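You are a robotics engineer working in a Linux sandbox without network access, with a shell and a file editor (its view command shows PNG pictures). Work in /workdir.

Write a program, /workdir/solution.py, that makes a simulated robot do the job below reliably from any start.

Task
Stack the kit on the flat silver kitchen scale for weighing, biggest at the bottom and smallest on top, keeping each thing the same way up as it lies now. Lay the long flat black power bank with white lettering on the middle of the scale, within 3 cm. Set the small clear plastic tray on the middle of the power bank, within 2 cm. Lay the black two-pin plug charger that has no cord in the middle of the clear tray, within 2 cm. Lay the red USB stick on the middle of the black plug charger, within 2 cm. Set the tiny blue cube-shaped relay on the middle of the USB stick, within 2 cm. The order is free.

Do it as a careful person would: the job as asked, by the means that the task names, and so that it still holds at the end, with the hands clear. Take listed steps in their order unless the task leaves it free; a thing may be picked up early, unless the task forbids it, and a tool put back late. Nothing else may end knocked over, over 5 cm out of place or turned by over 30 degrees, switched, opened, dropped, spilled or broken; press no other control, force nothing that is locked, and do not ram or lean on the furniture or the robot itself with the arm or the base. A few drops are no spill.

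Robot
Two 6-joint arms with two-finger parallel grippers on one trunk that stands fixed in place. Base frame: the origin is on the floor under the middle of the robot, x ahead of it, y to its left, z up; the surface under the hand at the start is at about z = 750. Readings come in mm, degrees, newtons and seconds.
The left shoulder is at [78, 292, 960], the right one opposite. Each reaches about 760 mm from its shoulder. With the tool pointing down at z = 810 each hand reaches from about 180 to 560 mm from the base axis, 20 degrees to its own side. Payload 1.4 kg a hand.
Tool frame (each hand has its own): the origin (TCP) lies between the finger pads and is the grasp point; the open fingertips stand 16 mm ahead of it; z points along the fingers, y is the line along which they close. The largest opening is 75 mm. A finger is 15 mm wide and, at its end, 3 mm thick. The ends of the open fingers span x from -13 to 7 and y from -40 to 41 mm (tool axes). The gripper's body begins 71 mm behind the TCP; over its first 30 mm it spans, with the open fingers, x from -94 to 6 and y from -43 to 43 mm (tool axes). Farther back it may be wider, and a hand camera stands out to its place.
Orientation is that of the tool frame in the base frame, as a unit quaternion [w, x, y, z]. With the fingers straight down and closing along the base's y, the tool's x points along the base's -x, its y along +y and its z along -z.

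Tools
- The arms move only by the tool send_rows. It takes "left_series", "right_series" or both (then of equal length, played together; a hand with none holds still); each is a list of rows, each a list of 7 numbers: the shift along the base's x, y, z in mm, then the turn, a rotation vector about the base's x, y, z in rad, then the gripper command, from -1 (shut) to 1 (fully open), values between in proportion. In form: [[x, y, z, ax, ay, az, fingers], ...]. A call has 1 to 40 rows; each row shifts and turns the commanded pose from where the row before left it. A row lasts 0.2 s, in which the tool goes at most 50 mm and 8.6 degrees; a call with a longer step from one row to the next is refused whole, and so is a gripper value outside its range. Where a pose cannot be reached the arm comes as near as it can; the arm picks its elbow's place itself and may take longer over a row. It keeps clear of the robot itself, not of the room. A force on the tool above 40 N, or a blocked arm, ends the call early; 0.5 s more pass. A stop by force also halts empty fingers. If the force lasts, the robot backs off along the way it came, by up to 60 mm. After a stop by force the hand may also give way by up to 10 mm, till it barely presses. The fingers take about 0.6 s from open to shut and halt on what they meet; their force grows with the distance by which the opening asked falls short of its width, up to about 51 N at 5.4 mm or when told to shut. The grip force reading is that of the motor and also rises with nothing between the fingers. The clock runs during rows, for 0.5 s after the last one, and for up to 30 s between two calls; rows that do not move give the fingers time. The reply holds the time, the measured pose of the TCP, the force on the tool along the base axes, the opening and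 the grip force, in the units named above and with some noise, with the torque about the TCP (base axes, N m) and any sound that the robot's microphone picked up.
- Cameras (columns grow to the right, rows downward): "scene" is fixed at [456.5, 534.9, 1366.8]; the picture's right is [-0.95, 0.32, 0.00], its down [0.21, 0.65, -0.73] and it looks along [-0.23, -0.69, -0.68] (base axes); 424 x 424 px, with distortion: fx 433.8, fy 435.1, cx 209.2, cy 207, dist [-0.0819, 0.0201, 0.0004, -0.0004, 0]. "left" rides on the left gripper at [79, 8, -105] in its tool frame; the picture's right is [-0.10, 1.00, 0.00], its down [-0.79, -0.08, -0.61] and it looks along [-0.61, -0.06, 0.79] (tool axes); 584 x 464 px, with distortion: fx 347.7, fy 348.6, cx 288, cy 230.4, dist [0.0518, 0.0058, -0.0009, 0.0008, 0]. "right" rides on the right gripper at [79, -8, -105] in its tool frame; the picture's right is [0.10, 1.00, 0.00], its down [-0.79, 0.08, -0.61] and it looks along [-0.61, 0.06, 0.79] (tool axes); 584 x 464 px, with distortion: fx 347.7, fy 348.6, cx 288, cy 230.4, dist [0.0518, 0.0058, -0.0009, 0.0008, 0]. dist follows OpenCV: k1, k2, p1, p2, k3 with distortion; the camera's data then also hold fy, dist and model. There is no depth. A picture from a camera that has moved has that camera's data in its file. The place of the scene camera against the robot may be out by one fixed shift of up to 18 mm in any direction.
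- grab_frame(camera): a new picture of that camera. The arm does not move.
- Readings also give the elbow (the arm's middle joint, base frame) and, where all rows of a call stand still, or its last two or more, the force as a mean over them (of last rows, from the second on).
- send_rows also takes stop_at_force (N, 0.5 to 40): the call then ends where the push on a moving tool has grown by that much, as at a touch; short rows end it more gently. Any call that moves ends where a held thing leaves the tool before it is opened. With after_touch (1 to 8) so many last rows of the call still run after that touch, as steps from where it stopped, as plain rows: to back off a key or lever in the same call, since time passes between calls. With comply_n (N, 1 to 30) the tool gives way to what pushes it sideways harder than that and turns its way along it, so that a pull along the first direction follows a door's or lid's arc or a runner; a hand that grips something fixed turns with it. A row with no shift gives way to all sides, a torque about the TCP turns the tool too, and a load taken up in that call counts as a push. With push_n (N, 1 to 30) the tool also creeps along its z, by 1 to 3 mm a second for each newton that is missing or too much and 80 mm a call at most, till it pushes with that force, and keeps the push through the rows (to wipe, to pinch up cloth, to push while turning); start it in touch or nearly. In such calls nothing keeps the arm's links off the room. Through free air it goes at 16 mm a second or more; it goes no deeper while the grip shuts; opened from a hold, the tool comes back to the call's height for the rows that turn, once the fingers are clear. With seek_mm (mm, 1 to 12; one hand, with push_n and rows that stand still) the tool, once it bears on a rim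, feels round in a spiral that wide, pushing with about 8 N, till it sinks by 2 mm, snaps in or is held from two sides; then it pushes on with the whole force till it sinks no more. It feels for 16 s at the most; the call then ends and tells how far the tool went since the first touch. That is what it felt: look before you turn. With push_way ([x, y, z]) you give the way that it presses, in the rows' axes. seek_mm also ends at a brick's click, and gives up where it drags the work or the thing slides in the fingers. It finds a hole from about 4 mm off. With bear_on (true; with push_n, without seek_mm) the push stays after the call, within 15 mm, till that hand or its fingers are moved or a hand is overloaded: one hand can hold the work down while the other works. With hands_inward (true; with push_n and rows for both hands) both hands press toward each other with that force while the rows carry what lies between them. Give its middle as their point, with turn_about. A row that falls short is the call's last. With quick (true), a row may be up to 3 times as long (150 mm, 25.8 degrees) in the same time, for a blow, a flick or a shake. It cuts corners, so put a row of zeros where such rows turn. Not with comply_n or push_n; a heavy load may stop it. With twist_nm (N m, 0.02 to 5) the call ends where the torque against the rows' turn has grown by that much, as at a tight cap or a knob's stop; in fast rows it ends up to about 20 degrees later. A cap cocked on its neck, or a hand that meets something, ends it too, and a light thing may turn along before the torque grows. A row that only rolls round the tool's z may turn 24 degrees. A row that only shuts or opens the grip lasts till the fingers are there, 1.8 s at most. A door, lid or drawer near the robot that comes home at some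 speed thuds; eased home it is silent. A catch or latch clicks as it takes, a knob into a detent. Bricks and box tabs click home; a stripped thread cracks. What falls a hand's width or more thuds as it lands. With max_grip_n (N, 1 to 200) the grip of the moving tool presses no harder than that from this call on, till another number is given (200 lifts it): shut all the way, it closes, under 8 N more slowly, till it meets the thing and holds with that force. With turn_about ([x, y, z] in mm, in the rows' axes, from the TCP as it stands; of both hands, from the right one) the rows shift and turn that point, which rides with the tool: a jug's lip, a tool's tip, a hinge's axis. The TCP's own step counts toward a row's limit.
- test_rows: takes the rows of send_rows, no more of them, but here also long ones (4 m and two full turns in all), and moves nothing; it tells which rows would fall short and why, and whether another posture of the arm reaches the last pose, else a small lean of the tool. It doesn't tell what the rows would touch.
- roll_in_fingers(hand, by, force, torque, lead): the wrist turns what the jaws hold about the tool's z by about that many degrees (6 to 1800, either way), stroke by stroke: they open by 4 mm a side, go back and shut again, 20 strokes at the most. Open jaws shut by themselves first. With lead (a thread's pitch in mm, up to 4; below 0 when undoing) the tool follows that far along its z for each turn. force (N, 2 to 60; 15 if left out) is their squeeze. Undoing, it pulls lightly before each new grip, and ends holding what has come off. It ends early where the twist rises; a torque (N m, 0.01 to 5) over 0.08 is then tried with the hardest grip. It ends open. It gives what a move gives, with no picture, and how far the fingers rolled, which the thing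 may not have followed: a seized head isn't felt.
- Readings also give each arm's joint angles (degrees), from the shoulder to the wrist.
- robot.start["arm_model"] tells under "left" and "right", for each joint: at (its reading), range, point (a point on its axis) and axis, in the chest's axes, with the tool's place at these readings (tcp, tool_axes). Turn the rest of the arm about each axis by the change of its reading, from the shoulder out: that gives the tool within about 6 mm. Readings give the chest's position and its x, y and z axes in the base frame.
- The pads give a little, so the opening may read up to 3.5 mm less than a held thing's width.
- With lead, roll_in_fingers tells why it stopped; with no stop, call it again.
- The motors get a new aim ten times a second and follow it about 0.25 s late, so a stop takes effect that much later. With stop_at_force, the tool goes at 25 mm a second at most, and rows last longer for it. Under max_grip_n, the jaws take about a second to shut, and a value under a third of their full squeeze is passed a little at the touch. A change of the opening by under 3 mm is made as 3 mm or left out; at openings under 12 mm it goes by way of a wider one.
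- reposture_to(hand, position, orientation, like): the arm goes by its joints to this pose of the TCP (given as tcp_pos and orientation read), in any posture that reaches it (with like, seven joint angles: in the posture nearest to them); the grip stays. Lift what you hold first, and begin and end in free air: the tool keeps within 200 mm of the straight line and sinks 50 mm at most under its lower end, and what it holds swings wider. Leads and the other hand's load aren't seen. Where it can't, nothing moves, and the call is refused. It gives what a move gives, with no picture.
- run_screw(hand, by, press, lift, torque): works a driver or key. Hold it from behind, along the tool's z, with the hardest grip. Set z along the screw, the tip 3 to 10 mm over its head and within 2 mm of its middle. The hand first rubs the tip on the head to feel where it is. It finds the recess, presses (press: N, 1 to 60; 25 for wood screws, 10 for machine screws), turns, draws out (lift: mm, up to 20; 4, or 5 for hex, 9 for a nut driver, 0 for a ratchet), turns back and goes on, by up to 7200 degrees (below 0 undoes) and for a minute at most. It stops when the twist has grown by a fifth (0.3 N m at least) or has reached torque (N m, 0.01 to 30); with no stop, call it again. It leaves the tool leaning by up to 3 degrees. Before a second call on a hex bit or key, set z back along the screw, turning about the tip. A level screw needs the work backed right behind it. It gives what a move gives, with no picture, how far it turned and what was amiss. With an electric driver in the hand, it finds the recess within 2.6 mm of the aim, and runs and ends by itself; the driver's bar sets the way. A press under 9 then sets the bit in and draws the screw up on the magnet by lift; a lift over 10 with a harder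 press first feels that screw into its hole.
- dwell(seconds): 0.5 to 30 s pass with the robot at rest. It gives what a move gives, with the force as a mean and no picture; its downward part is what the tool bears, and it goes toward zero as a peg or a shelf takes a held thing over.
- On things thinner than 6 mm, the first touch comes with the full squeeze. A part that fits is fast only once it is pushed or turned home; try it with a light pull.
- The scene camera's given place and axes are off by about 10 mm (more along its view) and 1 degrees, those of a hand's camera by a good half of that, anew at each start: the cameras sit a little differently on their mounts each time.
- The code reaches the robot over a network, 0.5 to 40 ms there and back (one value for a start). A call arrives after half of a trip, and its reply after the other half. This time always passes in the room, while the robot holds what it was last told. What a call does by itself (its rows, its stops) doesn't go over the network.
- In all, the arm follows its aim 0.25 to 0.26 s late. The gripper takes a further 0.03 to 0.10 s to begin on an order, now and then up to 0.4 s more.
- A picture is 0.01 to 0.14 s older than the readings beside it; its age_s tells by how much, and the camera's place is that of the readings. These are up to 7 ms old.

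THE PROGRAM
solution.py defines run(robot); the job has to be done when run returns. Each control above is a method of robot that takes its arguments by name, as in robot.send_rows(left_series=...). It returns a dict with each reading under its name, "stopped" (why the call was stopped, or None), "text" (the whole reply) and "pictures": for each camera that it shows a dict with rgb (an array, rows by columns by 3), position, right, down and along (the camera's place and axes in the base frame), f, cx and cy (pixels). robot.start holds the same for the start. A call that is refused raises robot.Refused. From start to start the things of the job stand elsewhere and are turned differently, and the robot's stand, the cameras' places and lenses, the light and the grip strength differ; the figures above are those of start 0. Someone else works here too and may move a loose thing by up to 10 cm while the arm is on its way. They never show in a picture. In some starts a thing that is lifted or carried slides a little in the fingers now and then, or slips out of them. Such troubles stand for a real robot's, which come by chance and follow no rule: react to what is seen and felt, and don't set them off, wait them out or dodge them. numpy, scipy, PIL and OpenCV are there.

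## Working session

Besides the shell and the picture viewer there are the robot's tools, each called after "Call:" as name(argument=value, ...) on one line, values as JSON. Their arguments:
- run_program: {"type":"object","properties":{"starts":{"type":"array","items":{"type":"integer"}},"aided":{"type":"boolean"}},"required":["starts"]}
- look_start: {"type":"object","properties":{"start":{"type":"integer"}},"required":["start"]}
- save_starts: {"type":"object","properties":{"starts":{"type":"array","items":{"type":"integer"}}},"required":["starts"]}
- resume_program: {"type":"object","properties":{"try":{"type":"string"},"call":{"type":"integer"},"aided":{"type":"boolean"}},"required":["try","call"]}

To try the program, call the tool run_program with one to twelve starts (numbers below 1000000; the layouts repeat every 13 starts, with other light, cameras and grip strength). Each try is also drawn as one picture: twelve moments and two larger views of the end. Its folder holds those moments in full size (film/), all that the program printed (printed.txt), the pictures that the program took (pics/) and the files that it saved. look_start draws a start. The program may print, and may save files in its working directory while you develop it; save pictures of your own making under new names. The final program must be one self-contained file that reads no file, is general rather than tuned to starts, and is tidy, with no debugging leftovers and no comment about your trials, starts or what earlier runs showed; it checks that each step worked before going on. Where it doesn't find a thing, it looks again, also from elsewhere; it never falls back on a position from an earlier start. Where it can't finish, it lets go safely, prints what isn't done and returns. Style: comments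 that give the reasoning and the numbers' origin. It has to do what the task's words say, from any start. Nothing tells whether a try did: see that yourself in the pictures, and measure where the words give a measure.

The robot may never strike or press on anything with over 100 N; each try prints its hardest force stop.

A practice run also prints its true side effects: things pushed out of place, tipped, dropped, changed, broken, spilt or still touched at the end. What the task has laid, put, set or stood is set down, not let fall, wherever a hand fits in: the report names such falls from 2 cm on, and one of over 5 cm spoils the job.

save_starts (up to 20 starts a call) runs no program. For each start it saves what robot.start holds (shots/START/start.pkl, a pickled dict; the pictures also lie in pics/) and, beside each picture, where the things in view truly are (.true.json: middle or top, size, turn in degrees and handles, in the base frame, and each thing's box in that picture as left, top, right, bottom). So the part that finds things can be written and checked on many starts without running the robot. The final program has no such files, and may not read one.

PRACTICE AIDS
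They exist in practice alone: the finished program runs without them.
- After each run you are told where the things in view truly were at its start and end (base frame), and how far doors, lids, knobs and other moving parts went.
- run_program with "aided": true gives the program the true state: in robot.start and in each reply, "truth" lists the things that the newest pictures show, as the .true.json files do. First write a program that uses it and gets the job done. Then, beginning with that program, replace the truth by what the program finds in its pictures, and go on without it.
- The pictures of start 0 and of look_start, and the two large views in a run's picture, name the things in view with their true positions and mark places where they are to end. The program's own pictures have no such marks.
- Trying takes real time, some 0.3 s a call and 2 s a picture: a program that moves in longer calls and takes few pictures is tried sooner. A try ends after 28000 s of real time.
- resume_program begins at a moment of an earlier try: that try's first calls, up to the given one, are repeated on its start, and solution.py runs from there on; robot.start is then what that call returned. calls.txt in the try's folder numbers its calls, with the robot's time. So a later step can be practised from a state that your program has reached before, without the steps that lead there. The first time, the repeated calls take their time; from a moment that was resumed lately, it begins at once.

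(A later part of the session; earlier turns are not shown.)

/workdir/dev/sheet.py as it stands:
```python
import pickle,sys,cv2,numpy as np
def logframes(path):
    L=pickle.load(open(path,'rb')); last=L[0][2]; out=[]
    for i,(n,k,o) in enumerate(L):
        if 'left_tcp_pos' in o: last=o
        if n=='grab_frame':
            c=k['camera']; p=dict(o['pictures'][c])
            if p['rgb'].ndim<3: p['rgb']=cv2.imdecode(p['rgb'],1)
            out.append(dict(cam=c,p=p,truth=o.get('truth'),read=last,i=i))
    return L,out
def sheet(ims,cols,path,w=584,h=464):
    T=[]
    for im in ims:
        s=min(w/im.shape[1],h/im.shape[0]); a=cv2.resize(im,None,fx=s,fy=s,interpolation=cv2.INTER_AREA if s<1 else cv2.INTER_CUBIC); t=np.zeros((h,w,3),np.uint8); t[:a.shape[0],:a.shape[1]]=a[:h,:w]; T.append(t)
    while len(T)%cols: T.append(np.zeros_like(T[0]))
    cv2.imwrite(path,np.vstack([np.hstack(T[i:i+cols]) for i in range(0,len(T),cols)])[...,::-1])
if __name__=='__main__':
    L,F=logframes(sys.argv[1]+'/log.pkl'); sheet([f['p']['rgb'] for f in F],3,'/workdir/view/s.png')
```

```bash
cd /workdir && cat src/45_find.py src/50_arm.py src/60_plan.py
```

```text
# ---------------------------------------------------------------- searching the pictures
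# A guess is a row (x, y, yaw). Points on the desk are complex numbers x + iy here, so that a
# product turns them.

WORK_AREA = ((250, -620), (750, 560))


def spots_of(guesses, points):
    """Points given in a thing's plane, for each guess."""
    turn = np.exp(1j * np.radians(guesses[:, 2:]))
    return (guesses[:, :1] + 1j * guesses[:, 1:2] + turn * np.asarray(points)).astype(np.complex64)


def pixels_of(view, camera, spots, height):
    points = np.stack([spots.real, spots.imag, DESK + height + 0 * spots.real], -1).astype(np.float32)
    return view.pixels(apply(inverse(camera).astype(np.float32), points))


def best_guesses(score, guesses, steps, keep=150):
    """Beam search: three times halve the steps round the best guesses. score(guesses, step) rates them."""
    around = np.mgrid[-1:2, -1:2, -1:2].reshape(3, -1).T
    for level in range(4):
        if level:
            steps = steps / 2
            guesses = (guesses[:, None] + around * steps).reshape(-1, 3)
        scores = np.concatenate([score(guesses[i:i + 20000], steps[0]) for i in range(0, len(guesses), 20000)])
        order = np.argsort(-scores)[:20000]
        order = order[np.sort(np.unique(np.round(guesses[order] / steps / 2), axis=0, return_index=True)[1])[:keep]]
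        guesses = guesses[order]
    return guesses, scores[order]


def body_scores(view, camera, thing, guesses, step=0.0):
    """How much (0 to 1) the picture looks like the thing's body at each guess; nan if it isn't in view."""
    half, count = thing.high[:2], 2 if step > 3.9 else 5
    sides = np.repeat([1, 1j, -1, -1j], count)
    rim = sides * (1 + 1j * np.tile(np.linspace(-1, 1, 2 * count + 1)[1::2] * 0.85, 4))
    rim = rim.real * half[0] + 1j * rim.imag * half[1]
    pixel = np.linalg.norm(camera[:3, 3] - (*guesses[0, :2], DESK)) / view.picture["f"]
    gap = max(0.8 * step, np.clip(2.3 * pixel, 2.5, half[1] * 0.6))
    inner, outer = spots_of(guesses, rim - gap * sides), spots_of(guesses, rim + 1.5 * gap * sides)
    # The outline runs along the foot of the sides that face the camera and along the top of the others.
    facing = ((complex(*camera[:2, 3]) - inner) * np.conj(outer - inner)).real > 0
    height = np.where(facing, thing.low[2] + 0.4 * thing.shape[-1], thing.high[2] - 0.4 * thing.shape[-1])
    inner, outer = pixels_of(view, camera, inner, height), pixels_of(view, camera, outer, height)
    core = pixels_of(view, camera, spots_of(guesses, 0.55 * rim), (thing.low[2] + thing.high[2]) / 2)
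    seen = view.shows(inner) & view.shows(outer)
    scores = (view.likeness(thing, inner, outer) * (0.4 + 0.6 * view.likeness(thing, core, outer, 1.5))
              * (0.3 + 0.7 * sample(view.wood, outer)))
    # The colour has to end on all four sides; that tells the USB stick from a red handle, for one.
    way = np.divide(thing.tone, np.square(thing.tone_spread))
    ends = np.clip((sample(view.tones, inner) - sample(view.tones, outer)) @ way / (0.7 * way @ thing.tone), 0, 1)
    weakest = np.where(seen, ends, 0.5).reshape(-1, 4, count).mean(2).min(1)
    return np.where(seen.mean(1) > 0.55, np.where(seen, scores, 0.15).mean(1) * (0.5 + 0.5 * weakest), np.nan)


def outside_by(spots, T, size):
    """How far the spots lie outside the footprint of a box at the pose T."""
    own = (spots - complex(*T[:2, 3])) * np.exp(-1j * math.radians(yaw_of(T)))
    return np.hypot(np.maximum(np.abs(own.real) - size[0] / 2, 0), np.maximum(np.abs(own.imag) - size[1] / 2, 0))


def covered(world, spots, but, margin):
    """Which spots of the desk lie under a known thing, or within the margin of one."""
    taken = np.zeros(spots.shape, bool)
    for thing in world.known:
        if thing.parent is None and thing is not but:
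            taken |= outside_by(spots, *world.bounds(thing)) <= margin
    return taken


def search(world, thing, views, area=WORK_AREA):
    """The thing's likeliest pose on the desk by all these pictures, and its mean score in them."""
    length, width, _ = thing.size
    step = np.clip(width / 5, 4, 12)
    turns = math.ceil(math.pi * length / 2.6 / step)       # so that the ends move little more than a step
    places = np.mgrid[area[0][0]:area[1][0]:step, area[0][1]:area[1][1]:step].reshape(2, -1).T
    places = places[~covered(world, places @ (1, 1j), thing, width / 4)]
    cameras, found = [world.camera(view) for view in views], []
    for view, camera in zip(views, cameras):
        pixels = pixels_of(view, camera, places @ (1, 1j), (thing.low[2] + thing.high[2]) / 2)
        seen = view.shows(pixels)
        if seen.any():
            # Only the places whose colour is most like the thing's are worth trying at every yaw.
            tones = sample(view.tones, pixels)[seen] - np.median(view.tones[view.wood >= view.wood.max() / 2], 0)
            likely = places[seen][np.argsort(np.square((tones - thing.tone) / thing.tone_spread).sum(1))[:3000]]
            guesses = np.c_[np.repeat(likely, turns, 0), np.tile(np.arange(turns) * 180 / turns, len(likely))]
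            found.append(best_guesses(lambda g, s: np.nan_to_num(body_scores(view, camera, thing, g, s)),
                                      guesses, np.array([step, step, 180 / turns]))[0])
    if not found:
        return None, 0.0, None
    guesses = np.concatenate(found)
    scores = np.array([body_scores(view, camera, thing, guesses) for view, camera in zip(views, cameras)])
    best = np.nansum(scores - 0.12, axis=0).argmax()
    nearest = np.nan_to_num(scores[:, best] / [math.dist(c[:2, 3], guesses[best, :2]) + c[2, 3] - DESK for c in cameras])
    return (level_pose(*guesses[best, :2], DESK, guesses[best, 2]),
            scores[:, best][np.isfinite(scores[:, best])].mean(), views[nearest.argmax()])


def find_tall_box(world, views):
    """The clear box shows only as thin lines with wood on both sides: its foot and its upright corners."""
    x, y = TALL_BOX[0] / 2, TALL_BOX[1] / 2
    lines = [((-x, 15 - y, 0), (-x, y - 15, 0), 14), ((15 - x, -y, 0), (x - 15, -y, 0), 14),
             ((3 - x, 3 - y, 10), (3 - x, 3 - y, 140), 6), ((x - 3, 3 - y, 10), (x - 3, 3 - y, 140), 6)]
    points = np.concatenate([np.linspace(a, b, n) for a, b, n in lines])
    ways = np.concatenate([np.tile(np.subtract(b, a) / math.dist(a, b), (n, 1)) for a, b, n in lines])
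    maps = []
    for view in views:
        dx, dy = (cv2.Sobel(np.log(view.rgb.sum(2) + 12), -1, *order) / 8 for order in ((1, 0), (0, 1)))
        # Gradients with their angle doubled add up along a line, whichever side is the darker.
        grain = cv2.GaussianBlur(cv2.merge([dx * dx - dy * dy, 2 * dx * dy]), (0, 0), 2)
        plain = cv2.GaussianBlur(view.wood, (0, 0), 4) ** 3 * view.open
        maps.append((view, world.camera(view), grain / (np.linalg.norm(grain, axis=2) + 0.022 ** 2)[..., None] * plain[..., None]))

    def score(guesses, _):
        total = 0
        for view, camera, grain in maps:
            here, ahead = (pixels_of(view, camera, spots_of(guesses, p[:, :2] @ (1, 1j)), p[:, 2])
                           for p in (points, points + ways))
            way = np.exp(2j * np.angle((ahead - here) @ (1, 1j)))
            total = total - ((sample(grain, here) @ (1, 1j)) * np.conj(way)).real.mean(1)
        return total

    guesses = np.mgrid[330:600:5, 280:720:5, -9:10:3].reshape(3, -1).T.astype(float)
    for thing in world.known:
        guesses = guesses[(np.abs(guesses[:, :2] - world.frame(thing)[:2, 3]) > (x, y)).any(1)]
    guesses, scores = best_guesses(score, guesses, np.array([5, 5, 3.0]))
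    return level_pose(*guesses[0, :2], DESK, guesses[0, 2]), scores[0]


def cluttered_spots(world, views):
    """The spots that are not bare desk, by the pictures' vote; what lies under the kit counts as bare."""
    grid = np.mgrid[230:680:5, -330:380:5]
    spots = (grid[0] + 1j * grid[1]).ravel()
    points = np.c_[spots.real, spots.imag, np.full(len(spots), DESK)]
    votes, voters = np.zeros(len(spots)), np.zeros(len(spots))
    for view in views:
        back = inverse(world.camera(view))
        pixels = view.pixels(apply(back, points))
        seen = view.shows(pixels)
        for thing in world.known:
            seen &= ~behind(apply(back, points), back @ world.frame(thing), thing)
        votes += seen * (sample(view.wood, pixels) > 0.55)
        voters += seen
    taken = (votes <= 0.6 * voters) & ~covered(world, spots, world.things[0], 8)
    # Single spots are glints or the shadows of the kit.
    taken = cv2.morphologyEx(taken.reshape(grid[0].shape).astype(np.uint8), cv2.MORPH_OPEN, np.ones((3, 3)))
    return spots[taken.ravel() > 0]


# ---------------------------------------------------------------- moving an arm

FULL_OPEN = 75.0
# How far friction leaves each joint behind its command, degrees (measured).
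FRICTION = np.array([0.22, 0.58, 0.42, 0.30, 0.35, 0.28])
MM_PER_DEGREE = np.array([7.5, 8, 6, 4.2, 3, 1])    # how far each joint moves the fingertips, roughly


class Arm:
    """Drives one arm by its read joint angles and makes up for the friction in them."""

    def __init__(self, robot, hand):
        self.robot, self.hand = robot, hand
        self.reply = robot.start
        self.opening = FULL_OPEN
        self.command = self.joints
        self.way = np.zeros(6)      # the direction in which each joint went last
        self.droop = np.zeros(6)    # what each joint needs on top of its friction, learnt on the way

    @property
    def joints(self):
        return joints_for(self.hand, read_pose(self.reply, self.hand))

    @property
    def width(self):
        return self.reply[self.hand + "_grip_width"]

    def _send(self, commands, still, **options):
        """Send joint commands as rows, then some rows at rest."""
        grip = 2 * self.opening / FULL_OPEN - 1
        poses = [link_poses(self.hand, q)[-1] for q in [self.command, *commands]]
        rows = [[*(B - A)[:3, 3], *np.radians(turn_between(A, B)), grip] for A, B in zip(poses, poses[1:])]
        rows = np.array(rows + [[0] * 6 + [grip]] * still, float).tolist()
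        for first in range(0, len(rows), 40):
            self.reply = self.robot.send_rows(**{self.hand + "_series": rows[first:first + 40]}, **options)
            why = self.reply["stopped"] or ("out of reach" in self.reply["text"] and "out of reach")
            if why:
                self.command, self.way = self.joints, np.zeros(6)
                raise Trouble(f"the {self.hand} arm stopped: {why}")
        if commands:
            self.command = commands[-1]

    def follow(self, path, speed):
        """Go through these joint angles, easing in and out, at no more than speed mm a row."""
        path = np.array([self.joints, *path])
        poses = [link_poses(self.hand, q)[-1] for q in path]
        # One degree of turn counts as 5 mm, so that 35 mm a row stay under the 8.6 degrees allowed.
        legs = [max(np.linalg.norm((B - A)[:3, 3]), 5 * np.linalg.norm(turn_between(A, B)), 1e-3)
                for A, B in zip(poses, poses[1:])]
        along = np.r_[0, np.cumsum(legs)]
        count = max(2, math.ceil(along[-1] / speed) + 2)
        pace = np.minimum(np.minimum(np.arange(count) + 1, count - np.arange(count)) / 3, 1)
        stations = np.r_[0, np.cumsum(pace)] / pace.sum() * along[-1]
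        wanted = np.array([np.interp(stations, along, path[:, j]) for j in range(6)]).T
        commands, lead = [], self.command - path[0]
        for before, q in zip(wanted, wanted[1:]):
            # A joint that goes on as before keeps the lead it has; one that turns back needs the
            # lead on its other side.
            turned = (np.abs(q - before) > 0.02) & (np.sign(q - before) != self.way)
            self.way = np.where(turned, np.sign(q - before), self.way)
            aim = np.where(turned, self.droop + FRICTION * self.way, lead)
            lead = aim
            commands.append(q + lead)
        self._send(commands, 1)
        went = np.abs(wanted[-1] - wanted[-3]) > 0.3
        self.droop += 0.4 * went * (self.command - self.joints - FRICTION * self.way - self.droop)

    def settle(self, goal, tolerance, tries=6):
        """Inch the joints to the goal till the fingertips are within the tolerance. Returns what is left."""
        wanted, stuck = link_poses(self.hand, goal)[-1], np.zeros(6, bool)
        for left in range(tries, -1, -1):
            before = self.joints
            error = np.linalg.norm(difference(link_poses(self.hand, before)[-1], wanted) * (0.7, 0.7, 0.7, 1, 1, 1))
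            if error < tolerance or not left:
                return error
            miss = goal - before
            active = np.abs(miss) * MM_PER_DEGREE > 0.4 * tolerance
            turned = np.sign(miss) != self.way
            # A joint that turns back has to cross its slack of twice the friction first. The slack
            # varies, so most of it is crossed at once and the rest in bits.
            slack = FRICTION * np.where(turned, 1.3, 0.3 * stuck)
            self.way = np.where(active, np.sign(miss), self.way)
            self._send([self.command + active * (miss + slack * self.way)], 1)
            stuck = active & (np.abs(self.joints - before) < 0.3 * np.abs(miss))

    def set_opening(self, opening, force=200):
        self.opening = float(np.clip(opening, 0, FULL_OPEN))
        self._send([], 3, max_grip_n=force)


# ---------------------------------------------------------------- choosing grips and ways

LOOK_HEIGHT = 75.0    # over a grip; from there the hand's camera sees the whole thing and its neighbours


@dataclass(eq=False)
class Grip:
    pose: np.ndarray    # of the tool in the thing's frame
    axis: int           # the thing's axis along which the fingers close
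    opening: float      # on the way down
    lean: float
    cost: float


@functools.lru_cache
def grips(thing):
    """Ways to take a thing, the best first. A tilt keeps the pads flat on its sides, a lean doesn't."""
    found = []
    for yaw, tilt, lean in itertools.product(thing.grip_yaws, (0, 6, 12, 18, 24, 30, -6, -12, -18, -24),
                                             (0, 5, -5, 12, -12, 18, -18, 24, -24, 30, -30)):
        axis = 0 if yaw % 180 else 1
        opening, turn = min(thing.size[axis] + 14, FULL_OPEN), hand_turn(yaw, tilt, lean)
        tips = apply(turn, [(x, y * (opening / 2 + 2), 16) for x in (7.5, -5) for y in (1, -1)])[:, 2]
        if np.ptp(tips) + thing.tip_height < thing.size[2] + 4 + 3 * (lean != 0) and abs(lean) * thing.size[axis] < 480:
            pad = apply(turn, (1, 0, 10))
            found.append(Grip(shifted(turn, (-pad[0], -pad[1], thing.tip_height - tips.min())), axis, opening, lean,
                              abs(tilt - 2) ** 2 / 25 + 2.5 * abs(lean) + 3 * (thing.size[axis] > min(thing.size[:2]))))
    return sorted(found, key=lambda grip: grip.cost)


@functools.lru_cache
def hand_spheres(opening):
    """The gripper as spheres (x, y, z, radius) in tool axes, from the robot's description and pictures."""
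    def chain(corners, radius=0):
        return [(*p, radius) for a, b in zip(corners, corners[1:])
                for p in np.linspace(a, b, int(math.dist(a, b) / max(6, radius)) + 2)]

    spheres = chain([(-44, 0, -90), (-44, 0, -200)], 32) + [(84, 0, -110, 32)]      # motor, camera
    for z in (-52, -90):
        spheres += chain([(10, 45, z), (-100, 45, z), (-100, -45, z), (10, -45, z), (10, 45, z)])
    edges = [(10.3, 22.5, -54), (9.6, 6.7, -14), (8.4, 2.6, 15), (7.5, 0, 16), (-5, 0, 16), (-5, 2.6, 15),
             (-60, 15, -35), (-100, 23, -52), (-60, 0, -50), (-5, 0, 16)]
    for side in (1, -1):
        spheres += chain((np.array(edges) + (0, opening / 2, 0)) * (1, side, 1))
    return np.array(spheres)


def lift_needed(spheres, boxes, beside, above):
    """By how much the spheres have to rise to pass over each box that they come this close beside."""
    spots, lowest, need = spheres[:, :2] @ (1, 1j), spheres[:, 2] - spheres[:, 3], 0.0
    for T, size in boxes:
        near = outside_by(spots, T, size) <= spheres[:, 3] + beside
        if near.any():
            need = max(need, T[2, 3] + size[2] + above - lowest[near].min())
    return need


def rests_on(thing):
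    """The things under it."""
    return [thing.parent, *rests_on(thing.parent)] if isinstance(thing.parent, Thing) else []


class Planner:
    def __init__(self, world):
        self.world = world
        self.tall_box = None
        self.clutter = None     # spots that are not bare desk

    def boxes(self, but=()):
        found = [self.world.bounds(thing) for thing in self.world.known if thing not in but and thing.parent not in HANDS]
        # The box's walls stand a little outside the lines by which it was found.
        return found + ([] if self.tall_box is None else [(self.tall_box, np.add(TALL_BOX, (6, 6, 0)))])

    def spheres(self, hand, T, opening):
        """The hand and the wrist at the tool pose T, in the room."""
        own = hand_spheres(round(opening))
        pitch_joint, lean_joint = link_poses(hand, joints_for(hand, T))[3:5]
        wrist = [(*pitch_joint[:3, 3], 50)] + [(*apply(lean_joint, (x, 0, 0)), 32) for x in (-35, -60, -85)]
        return np.vstack([np.c_[apply(T, own[:, :3]), own[:, 3]], wrist])

    def effort(self, hand, T, opening, boxes):
        """How awkward it is to come down to this tool pose; infinite where the arm can't or would bump."""
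        cost = 0.0
        for height in (0, LOOK_HEIGHT):
            joints = self.world.joints_to_read(hand, raised(T, height))
            room = np.minimum(joints - JOINT_LOW, JOINT_HIGH - joints)
            if room.min() < 0:
                return math.inf
            cost += 0.3 * np.maximum(0, 12 - room).sum()
        spheres = self.spheres(hand, T, opening)
        for margin, penalty in ((3, math.inf), (6, 25), (10, 12), (16, 4)):
            if lift_needed(spheres, boxes, margin, 0.3 * margin) > 0:
                return cost + penalty
        return cost

    def best_way(self, hand, thing, source, targets, boxes, limit=math.inf):
        """The cheapest (cost, grip, target) with which this hand takes the thing from the source to one of
        the targets, or None. boxes holds what is in the way at either end."""
        best = None
        for grip in grips(thing):
            if grip.cost >= limit:
                break
            taking = grip.cost + self.effort(hand, source @ grip.pose, grip.opening, boxes[0])
            for target in targets if taking < limit else ():
                cost = taking + self.effort(hand, target @ grip.pose, grip.opening, boxes[1])
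                if cost < limit:
                    limit, best = cost, (cost, grip, target)
        return best

    def seats(self, thing, support):
        """The poses in which the thing lies on the middle of its support, lengthwise. With pins or a
        plug, the middle is taken between that of the body and that of the whole, where it also balances."""
        deck = self.world.frame(support) @ support.along(1 / 3) @ pose((0, 0, support.deck))
        crosswise = support is self.world.things[0] or thing is self.world.things[-1]
        return [deck @ pose(turn=(0, 0, yaw)) @ thing.along(-1 / 3) for yaw in range(0, 360, 90 if crosswise else 180)]

    def free_places(self, thing, near):
        """Poses on the bare desk with room for the fingers round the thing, the nearest to a point first."""
        length, width = thing.size[0] + 2 * thing.prong_length, thing.size[1]
        grid = np.mgrid[230:680:5, -330:380:5]
        spots = (grid[0] + 1j * grid[1]).ravel()
        taken = np.concatenate([self.clutter, *[spots[outside_by(spots, *box) <= 0] for box in self.boxes([thing])]])
        places = [level_pose(x, y, DESK, yaw) for x in range(330, 600, 20) for y in range(-240, 260, 20)
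                  for yaw in (0, 45, 90, 135)]
        places.sort(key=lambda T: math.dist(T[:2, 3], near))
        return (T for T in places if outside_by(taken, T, (length, width)).min() > 28)

    def plan(self, thing, support):
        """The next move toward the seat: (hand, grip, target, what the target lies on)."""
        source, seats = self.world.frame(thing), self.seats(thing, support)
        start, middle, end = (self.boxes([thing, *under]) for under in (rests_on(thing), [], [support, *rests_on(support)]))
        best, limit = None, math.inf
        for hand in sorted(HANDS, key=lambda hand: math.dist(ARM_FOOT[hand][:2], source[:2, 3])):
            way = self.best_way(hand, thing, source, seats, (start, end), min(limit, 60))
            if way:
                limit, best = way[0], (hand, way[1], way[2], support)
        # Setting it down on the way is worth as much as a tilt of 25 degrees. Both arms reach best near (400, 0).
        for place in itertools.islice(self.free_places(thing, (400, 0)), 24) if limit > 20 else ():
            for first, second in (HANDS, HANDS[::-1]):
                onward = self.best_way(second, thing, place, seats, (middle, end), min(limit - 20, 20))
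                way = onward and self.best_way(first, thing, source, [place, place @ pose(turn=(0, 0, 180))],
                                               (start, middle), limit - 20 - onward[0])
                if way:
                    limit, best = way[0] + onward[0] + 20, (first, way[1], way[2], None)
        if best is None:
            raise Trouble(f"neither arm can take the {thing.name} from where it lies")
        return best

    def route(self, hand, goal):
        """Joint angles along a straight way to the goal that rises over whatever stands in between.
        A load is carried low, so that it doesn't fall far if it slips."""
        world, start, boxes = self.world, self.world.tool(hand), self.boxes()
        load = [apply(inverse(start) @ world.frame(thing), thing.body[::5]) for thing in world.known if thing.parent == hand]
        ends = np.array([joints_for(hand, start), joints_for(hand, goal)])
        length = math.dist(start[:2, 3], goal[:2, 3])
        parts = np.linspace(0, 1, 3 + int(length / 20 + np.abs(ends[1] - ends[0]).max() / 10))
        routes = []
        for first, last in ((0, 1), (0, 0.5), (0.5, 1), (0.3, 0.7)):     # the stretch in which the hand turns
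            poses, lifts = [], []
            for part in parts:
                T = link_poses(hand, ends[0] + (ends[1] - ends[0]) * np.clip((part - first) / (last - first), 0, 1))[-1]
                T[:3, 3] = start[:3, 3] + part * (goal - start)[:3, 3]
                if load:
                    T[2, 3] = max(start[2, 3] - 0.7 * part * length, goal[2, 3] - 0.7 * (1 - part) * length)
                spheres = np.vstack([self.spheres(hand, T, world.arms[hand].width),
                                     *[np.c_[apply(T, points), np.full(len(points), 3)] for points in load]])
                beside = min(22, 2 + 0.4 * length * min(part, 1 - part))
                lifts.append(max(lift_needed(spheres, boxes, beside, 14),
                                 DESK + (24 if load else 65) - (spheres[:, 2] - spheres[:, 3]).min()))
                poses.append(T)
            heights = np.array([T[2, 3] for T in poses]) + lifts
            # Rise a step early and come down a step late, on slopes of 2 in 1 at the most.
            apart = np.maximum(np.abs(parts[:, None] - parts) - parts[1], 0) * length
            heights = np.maximum(heights, (np.where(np.array(lifts) > 0, heights, 0) - 2 * apart).max(1))
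            path = [world.joints_to_read(hand, raised(T, z - T[2, 3])) for T, z in zip(poses, heights)]
            if all(within_range(joints, 3) for joints in path):
                routes.append((heights.mean() + 5 * (first + 1 - last), path))
        if not routes:
            raise Trouble(f"the {hand} arm has no free way")
        return min(routes, key=lambda route: route[0])[1] + [world.joints_to_read(hand, goal)]
```

```bash
cd /workdir && cat src/70_job.py dev/logwrap.py dev/rep.py dev/h.py
```

```text
# ---------------------------------------------------------------- the job

# Hand poses as (x, y, z, yaw, tilt). Parked, the arms leave the scene camera's view free. The survey
# passes over the tall box and turns the wrists both ways, which shows their errors.
PARK = {"left": (210, 360, 1030, 0, 10), "right": (210, -400, 1030, 0, 10)}
SURVEY = {"left": [(340, 190, 1005, -15, 0), (380, 190, 1005, -70, 10), (370, 130, 1005, 55, 10), (305, 360, 1005, 15, 0)],
          "right": [(350, -130, 990, 20, 5), (390, -150, 990, 80, 10), (370, -100, 990, -55, 10), (320, -330, 990, 0, 0)]}
FOUND = 0.22    # a search's score from which its find is tried; true finds score 0.25 to 0.9


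def hand_pose(x, y, z, yaw, tilt):
    return shifted(hand_turn(yaw, tilt), (x, y, z))


class Job:
    def __init__(self, robot):
        self.robot = robot
        self.arms = {hand: Arm(robot, hand) for hand in HANDS}
        self.world = World(robot.start, self.arms)
        self.planner = Planner(self.world)
        self.things = self.world.things
        self.working = None    # the hand that isn't parked

    # -- looking

    def picture(self, camera):
        return self.world.view(camera, self.robot.grab_frame(camera=camera)["pictures"][camera])

    def find(self, thing, views, area=WORK_AREA):
        T, score, view = search(self.world, thing, views, area)
        return score > FOUND and self.world.adopt(thing, T, view)

    def look(self, hand):
        """Take a picture, learn from it, and follow up things that have been moved. Returns those seen."""
        world, view = self.world, self.picture(hand)
        report = world.fit(view)
        seen = {thing for thing, (_, matched) in report.items() if matched >= MATCH}
        for thing, (shown, _) in report.items():
            if thing.parent is None and shown > 0.5 and thing not in seen:
                middle = world.frame(thing)[:2, 3]
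                if self.find(thing, [view], (middle - 130, middle + 130)):
                    seen.add(thing)
        return seen

    def survey(self):
        """Find the things, and with them the errors of the cameras and the arms."""
        world = self.world
        for hand in HANDS:
            world.view(hand, self.robot.start["pictures"][hand])
            x, y, z = world.tool(hand)[:3, 3]
            if z < 1000:
                self.sweep(hand, (x, y, 1005, 0, 15))
            self.sweep(hand, PARK[hand])
        views = [self.picture("scene")]
        for thing in self.things:
            self.find(thing, views)
        for hand in HANDS:
            for station in SURVEY[hand]:
                self.sweep(hand, station)
                views.append(self.picture(hand))
                world.fit(views[-1])
            self.sweep(hand, PARK[hand])
        for thing in self.things:
            T, score, view = search(world, thing, views)
            if score > FOUND and (thing.anchor is None or thing.size[0] < 1.25 * thing.size[1]
                                  or math.dist(T[:2, 3], world.frame(thing)[:2, 3]) > 10):
                world.adopt(thing, T, view)
        self.planner.tall_box, _ = find_tall_box(world, views[:5])
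        self.planner.clutter = cluttered_spots(world, views)

    # -- moving

    def sweep(self, hand, station):
        """Go by the joints to a pose high over the desk."""
        arm = self.arms[hand]
        arm.follow(np.linspace(arm.joints, joints_for(hand, hand_pose(*station)), 10)[1:], 32)

    def travel(self, hand, goal, speed=30):
        if self.working not in (None, hand):
            self.park()
        self.working = hand
        self.arms[hand].follow(self.planner.route(hand, goal), speed)

    def park(self):
        if self.working:
            self.travel(self.working, hand_pose(*PARK[self.working]))
            self.working = None

    def glide(self, hand, goal, tolerance=None):
        """A short, slow and straight move, ending within the tolerance if one is given."""
        start = self.world.tool(hand)
        path = [self.world.joints_to_read(hand, nudged(start, difference(start, goal) * part))
                for part in np.linspace(0, 1, 5)[1:]]
        self.arms[hand].follow(path, 9)
        if tolerance:
            self.arms[hand].settle(path[-1], tolerance)

    # -- taking and setting down

    def pick(self, hand, thing, grip):
        """Take the thing. Returns False, with the hand clear, if it has been moved since the grip was chosen."""
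        world, arm, planned = self.world, self.arms[hand], self.world.frame(thing)

        def aim(height):
            return raised(world.frame(thing) @ grip.pose, height)

        def still_there():
            if thing not in self.look(hand):
                raise Trouble(f"the {thing.name} is not where it was")
            return np.abs(difference(planned, world.frame(thing))).max() < 12

        self.travel(hand, aim(LOOK_HEIGHT))
        if not still_there():
            return False
        arm.set_opening(grip.opening)
        for height, tolerance in ((thing.size[2] - thing.tip_height + 8, 1.2), (2, 1.2)):
            self.glide(hand, aim(height), tolerance)
            if not still_there():
                self.glide(hand, raised(world.tool(hand), LOOK_HEIGHT - height))
                return False
        arm.settle(world.joints_to_read(hand, aim(0)), 0.7)
        arm.set_opening(0, thing.force)
        if not -4.5 < arm.width - thing.size[grip.axis] < 3 + 0.3 * abs(grip.lean):
            raise Trouble(f"the fingers closed to {arm.width:.0f} mm on the {thing.name}")
        # The pads centre the thing and square it up; only along them does it stay where it was.
        held, found = inverse(grip.pose), inverse(world.tool(hand)) @ world.frame(thing)
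        held[[0, 2], 3] = found[[0, 2], 3]
        spread = np.array([0.5, 0.5, 0.7, 1, 1, 1])
        spread[[grip.axis, 1 - grip.axis]] = 2, 0.5 + 0.5 * abs(grip.lean)
        world.put(thing, hand, world.tool(hand) @ held, spread)
        self.glide(hand, raised(world.tool(hand), 24))
        self.check_hold(hand, thing, grip)
        return True

    def check_hold(self, hand, thing, grip):
        """See how the thing sits in the fingers now. It can slide along the pads and turn between them."""
        if self.arms[hand].width < thing.size[grip.axis] - 5:
            raise Trouble(f"the {thing.name} has slipped out")
        spread = np.array([0, 0, 0, 0.0, 0.0, 1])
        spread[[grip.axis, 4 - grip.axis]] = 1, 1
        self.world.loosen(thing, spread)
        return self.look(hand)

    def place(self, hand, thing, grip, target, support):
        world, arm = self.world, self.arms[hand]
        on_support = inverse(world.frame(support)) @ target

        def aim(height):
            return raised(world.frame(support) @ on_support, height) @ inverse(world.frame(thing)) @ world.tool(hand)

        rim = support.size[2] - support.deck if support else 0
        self.travel(hand, aim(rim + 22), 22)
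        self.check_hold(hand, thing, grip)
        self.glide(hand, aim(rim + 7), 1.2)
        self.check_hold(hand, thing, grip)
        self.glide(hand, aim(2), 0.8)
        arm.settle(world.joints_to_read(hand, aim(-0.7)), 0.8, tries=3)
        released = world.frame(thing)
        arm.set_opening(min(arm.width + 11, FULL_OPEN))
        world.put(thing, support, level_pose(*released[:2, 3], target[2, 3], yaw_of(released)), (0.3, 0.3, 2, 1.5, 1.5, 0.4))
        self.glide(hand, raised(world.tool(hand), LOOK_HEIGHT))
        arm.set_opening(FULL_OPEN)
        self.look(hand)

    def bring(self, thing, support):
        """One move of the thing toward its seat."""
        hand, grip, target, under = self.planner.plan(thing, support)
        if self.pick(hand, thing, grip):
            self.place(hand, thing, grip, target, under)

    def run(self):
        self.survey()
        for support, thing in zip(self.things, self.things[1:]):
            for _ in range(5):
                if thing.parent is not support:
                    self.bring(thing, support)
        self.park()


def run(robot):
    Job(robot).run()


# ---- development only
import pickle as _pickle, time as _time, traceback as _tb, copy as _copy
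_run = run; _NOTES = []; _TRUTH = {}
_TN = {'kitchen scale': ('kitchen scale', 90), 'power bank': ('power bank', 90), 'clear tray': ('small clear tray', 0), 'plug charger': ('plug charger', 0), 'USB stick': ('usb stick', 0), 'relay': ('relay', 0)}
class _Log:
    def __init__(s, r):
        s._r = r; s.start = r.start; s.Refused = r.Refused; s.log = [('start', {}, r.start)]
    def __getattr__(s, n):
        def f(**k):
            o = getattr(s._r, n)(**k)
            c = dict(o)
            for t in o.get('truth') or []: _TRUTH[t['name']] = t
            if 'truth' in c: c['truth'] = [t for t in c['truth'] if 'size' in t]
            if n == 'grab_frame':
                c['pictures'] = {a: {**p, 'rgb': cv2.imencode('.png', p['rgb'])[1]} for a, p in o['pictures'].items()}
            s.log.append((n, k, c)); return o
        return f
def _note(kind, **k): _NOTES.append(dict(kind=kind, call=len(_LOG.log) - 1, **k))
def _wrap(cls, name, after):
    old = getattr(cls, name)
    def new(self, *a, **k):
        n0 = len(_LOG.log)
        try: r = old(self, *a, **k)
        except Trouble as e: _note('trouble', where=name, text=str(e)); raise
        after(self, r, len(_LOG.log) - n0, *a, **k); return r
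    setattr(cls, name, new)
def _snap(W):
    return dict(state=W.state.copy(), cov=W.cov.astype(np.float32), things=[(t.parent.name if isinstance(t.parent, Thing) else t.parent, t.anchor, t.prong_votes) for t in W.things],
                frames={t.name: W.frame(t) for t in W.known}, tools={h: W.tool(h) for h in HANDS})
_fit0 = World.fit
def _fit(W, view, things=None):
    before = _snap(W); r = _fit0(W, view, things)
    _note('fit', cam=view.camera, report={t.name: v for t, v in r.items()}, before=before, after=_snap(W), camera=W.camera(view), truth={n: _TRUTH.get(v[0]) for n, v in _TN.items()}); return r
World.fit = _fit
_wrap(Arm, 'settle', lambda s, r, n, goal, tol, **k: _note('settle', hand=s.hand, left=r, n=n, tol=tol, miss=difference(link_poses(s.hand, goal)[-1], link_poses(s.hand, s.joints)[-1]), force=s.reply[s.hand + '_force']))
_wrap(Arm, 'set_opening', lambda s, r, n, *a, **k: _note('open', hand=s.hand, asked=a[0], width=s.width, force=s.reply[s.hand + '_finger_force']))
_wrap(World, 'adopt', lambda s, r, n, thing, T, view: _note('adopt', thing=thing.name, ok=r, at=T[:2, 3]))
def _planned(s, r, n, thing, *a):
    R = r[1].pose
    _note('plan', thing=thing.name, hand=r[0], tilt=round(math.degrees(math.atan2(-R[2, 0], -R[2, 2]))), lean=r[1].lean, target=r[2], on=r[3] and r[3].name, box=s.tall_box)
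_wrap(Planner, 'plan', _planned)
for _n in ('pick', 'place'): _wrap(Job, _n, lambda s, r, n, *a, _n=_n: _note(_n, result=r))
def run(robot):
    global _LOG
    _LOG = L = _Log(robot); t = _time.process_time()
    try: _run(L)
    except Exception: print(_tb.format_exc()[-600:])
    finally:
        _note('end', cpu=_time.process_time() - t)
        _pickle.dump(L.log, open('log.pkl', 'wb'))
        _pickle.dump(_NOTES, open('notes.pkl', 'wb'))
exec(open('/workdir/dev/h.py').read())
def load(run):
    d=glob.glob(f'/workdir/runs/{run}')[-1]; return d,pickle.load(open(d+'/notes.pkl','rb'))
def report(run,first=0,last=10**9):
    d,N=load(run); line=''
    for n in N:
        if not first<=n['call']<=last: continue
        k=n['kind']
        if k=='plan': print(line); line='%d PLAN %s %s t%d l%d ->%s(%d,%d) '%(n['call'],n['thing'][:2],n['hand'][0],n['tilt'],n['lean'],(n['on'] or '')[:2],*n['target'][:2,3])
        elif k=='fit': line+='[%d '%n['call']+' '.join('%s%d/%d'%(t[:2],min(9,b*10),min(9,a*10)) for t,(a,b) in n['report'].items() if a>.25 and (b<.7 or line[line.find('PLAN')+5:][:2]==t[:2]))+'] '
        elif k=='settle': line+='s%d:%.1f '%(n['n'],n['left'])
        elif k=='open': line+='w%.1f '%n['width']
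        elif k=='adopt': line+='adopt-%s%s '%(n['thing'][:2],'' if n['ok'] else '-NO')
        elif k=='trouble': line+='TROUBLE(%d %s) '%(n['call'],n['text'])
        elif k=='pick': line+='|| '
        elif k=='end': line+='END %d cpu%d'%(n['call'],n['cpu'])
    print(line)
def pics(run,calls,cols=3,w=584,crop=None,over=True):
    d,N=load(run); L,F=logframes(d+'/log.pkl'); F={f['i']:f for f in F}; ims=[]; things={t.name:t for t in make_things()}
    for c in calls:
        f=F[c]; v=View(f['cam'],f['p'],None); rgb=f['p']['rgb']; im=(255*np.clip(rgb/np.percentile(rgb,99),0,1)**.7).astype(np.uint8); x0,y0,x1,y1=crop or (0,0,*rgb.shape[1::-1]); s=w/(x1-x0)
        im=cv2.resize(im[y0:y1,x0:x1],None,fx=s,fy=s,interpolation=cv2.INTER_CUBIC)
        for n in [n for n in N if n['kind']=='fit' and n['call']==c][-1:] if over else []:
            for t,P in n['after']['frames'].items():
                B=apply(inverse(n['camera'])@P,things[t].body)
                if B[:,2].min()>20:
                    for u in v.outline(B,40)[1]:
                        if abs(u).max()<2000: cv2.circle(im,(int((u[0]+.5-x0)*s),int((u[1]+.5-y0)*s)),1,(0,255,0) if n['report'].get(t,(0,0))[1]>=.5 else (255,0,255),-1)
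        cv2.putText(im,str(c),(4,16),0,.55,(255,255,0),1); ims.append(im)
    sheet(ims,cols,'/workdir/view/s.png',w,max(i.shape[0] for i in ims))
if __name__=='__main__':
    a=sys.argv[1:]
    if a[0]=='p': pics(a[1],eval(a[2]),**eval('dict(%s)'%(a[3] if len(a)>3 else '')))
    else:
        for r in a[0].split(','): print('==',r,end=''); report(r,*map(int,a[1:]))
import sys,glob,json,pickle,time,os; sys.path.insert(0,'/workdir/dev')
from sheet import *
exec(''.join(open(f).read() for f in sorted(glob.glob('/workdir/src/[0-9]*.py'))))
np.set_printoptions(precision=2,suppress=True,linewidth=200)
TN={'kitchen scale':('kitchen scale',90),'power bank':('power bank',90),'clear tray':('small clear tray',0),'plug charger':('plug charger',0),'USB stick':('usb stick',0),'relay':('relay',0)}
def truth_of(s): 
    T={}
    for c in('scene','left','right'):
        for t in json.load(open(f'/workdir/shots/{s}/pics/000_{c}.true.json'))['things']: T[t['name']]=t
    return T
def tpose(T,thing):
    n,a=TN[thing.name]; t=T[n]; return level_pose(t['centre'][0],t['centre'][1],t['foot_top_z'][0],t['yaw']+a)@pose((-thing.prong_length/2,0,0))
class Fake:
    def __init__(s,st): s.start=st
def setup(st):
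    arms={h:Arm(Fake(st),h) for h in HANDS}; return arms,World(st,arms)
def draw(W,view,scale=1,gamma=.6):
    im=(255*(view.picture['rgb']/255.)**gamma).astype(np.uint8); im=cv2.resize(im,None,fx=scale,fy=scale,interpolation=cv2.INTER_CUBIC)
    for t,(px,n,m,sh) in W._outlines(view,W.known,W.state).items():
        for u in px: cv2.circle(im,(int((u[0]+.5)*scale),int((u[1]+.5)*scale)),0 if scale<1.5 else 1,(0,255,0),-1)
    cs,_=cv2.findContours(cv2.resize(view.open,None,fx=scale,fy=scale,interpolation=cv2.INTER_NEAREST),cv2.RETR_LIST,cv2.CHAIN_APPROX_SIMPLE); cv2.drawContours(im,cs,-1,(90,90,255),1)
    return im
SURV=(15,17,19,20,21,22,23,24,25,26,29,31)
```

```bash
cd /workdir && export OMP_NUM_THREADS=1 && python dev/rep.py 007_start21,007_start25,007_start26
```

```text
== 007_start21adopt-ki adopt-po adopt-cl adopt-pl adopt-US adopt-re [5 ] [7 cl6/9] [9 ] [11 ] [14 cl6/7] [16 ] [18 ] [20 ] adopt-pl adopt-re 
21 PLAN po r t0 l0 ->ki(379,-221) [23 po8/7 cl3/7 pl6/3] adopt-cl-NO w75.0 s6:1.3 [32 po6/9 cl1/3] s5:0.5 [39 po8/9] s6:1.0 w67.6 [48 po8/8] || [50 po8/8] s2:0.3 [54 po8/8] s0:0.3 s3:1.6 w75.0 w75.0 [62 po9/8] 
62 PLAN cl l t0 l0 ->(370,0) [65 cl8/9] w64.0 s3:0.7 [71 cl0/9] TROUBLE(71 the clear tray is not where it was) END 71 cpu33
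== 007_start25adopt-ki adopt-po adopt-cl adopt-pl adopt-US adopt-re [7 cl2/8] [9 cl5/9] [11 ] [13 re5/9] [16 cl6/8] [18 cl6/9] [20 ] [22 cl6/2] adopt-pl adopt-re 
23 PLAN po r t0 l0 ->ki(402,-466) [25 po9/7] w75.1 s1:1.0 [29 po9/8] s0:0.4 [31 po9/6] s6:0.4 w67.7 [40 po9/5] || [42 po9/4] s0:1.1 [44 po9/4] s0:0.7 s3:2.0 w75.1 w75.1 [52 po9/7] 
52 PLAN cl r t6 l0 ->po(402,-469) [54 cl6/9] w63.9 s4:1.1 [61 cl6/9] s1:1.0 [64 cl6/9] s6:0.7 w49.6 [73 cl6/6] || [76 cl4/6] s5:0.9 [83 cl6/6] s1:0.7 s3:0.5 w60.9 w74.8 [92 cl7/9] 
92 PLAN pl r t0 l0 ->cl(404,-477) [94 pl9/9] w56.8 s1:1.0 [98 pl9/9] s1:0.9 [101 pl9/9] s2:0.4 w42.2 [106 pl9/6] || [108 cl5/7 pl9/6] s4:1.2 [114 pl9/6] s6:3.6 s3:3.9 w53.4 END 125 cpu37
== 007_start26adopt-ki adopt-po adopt-cl adopt-pl adopt-US adopt-re [6 ] [8 cl5/9] [10 cl6/9] [12 ] [15 ] [17 ] [19 ] [21 ] adopt-pl adopt-re 
22 PLAN po r t0 l0 ->ki(427,-219) [24 po9/7 cl3/6] w74.9 s5:0.9 [32 po4/7] adopt-po s2:1.1 [36 po9/5] s6:1.6 w67.7 [45 po9/4] || [47 po9/4] s1:0.9 [50 po9/4] s6:0.7 s3:1.5 w74.9 w74.9 [64 po9/7] 
64 PLAN cl l t0 l0 ->(370,-40) [67 cl5/9] w64.1 s6:1.8 [76 cl7/9 pl5/7] s1:0.6 [79 cl4/9] adopt-cl s6:1.7 w49.7 [88 cl8/6] || [90 cl7/7] s6:1.4 [98 cl7/7] s6:1.7 s3:2.2 w60.5 w74.5 [112 cl8/9] 
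112 PLAN cl r t0 l0 ->po(428,-221) [115 cl6/9] w64.1 s6:2.9 [124 cl4/9] adopt-cl s6:1.1 [132 cl6/9] s3:0.7 w49.7 [138 cl6/7] || TROUBLE(139 the right arm stopped: stopped in row 8 (right hand): the held thing left the tool; the commanded pose is now the measured one) END 139 cpu40
```

```bash
cd /workdir && export OMP_NUM_THREADS=1 && python dev/rep.py p 007_start25 "[29,44,52,61,83,92,101,108,114]" "cols=3,w=584"
```

```text
(no output)
```

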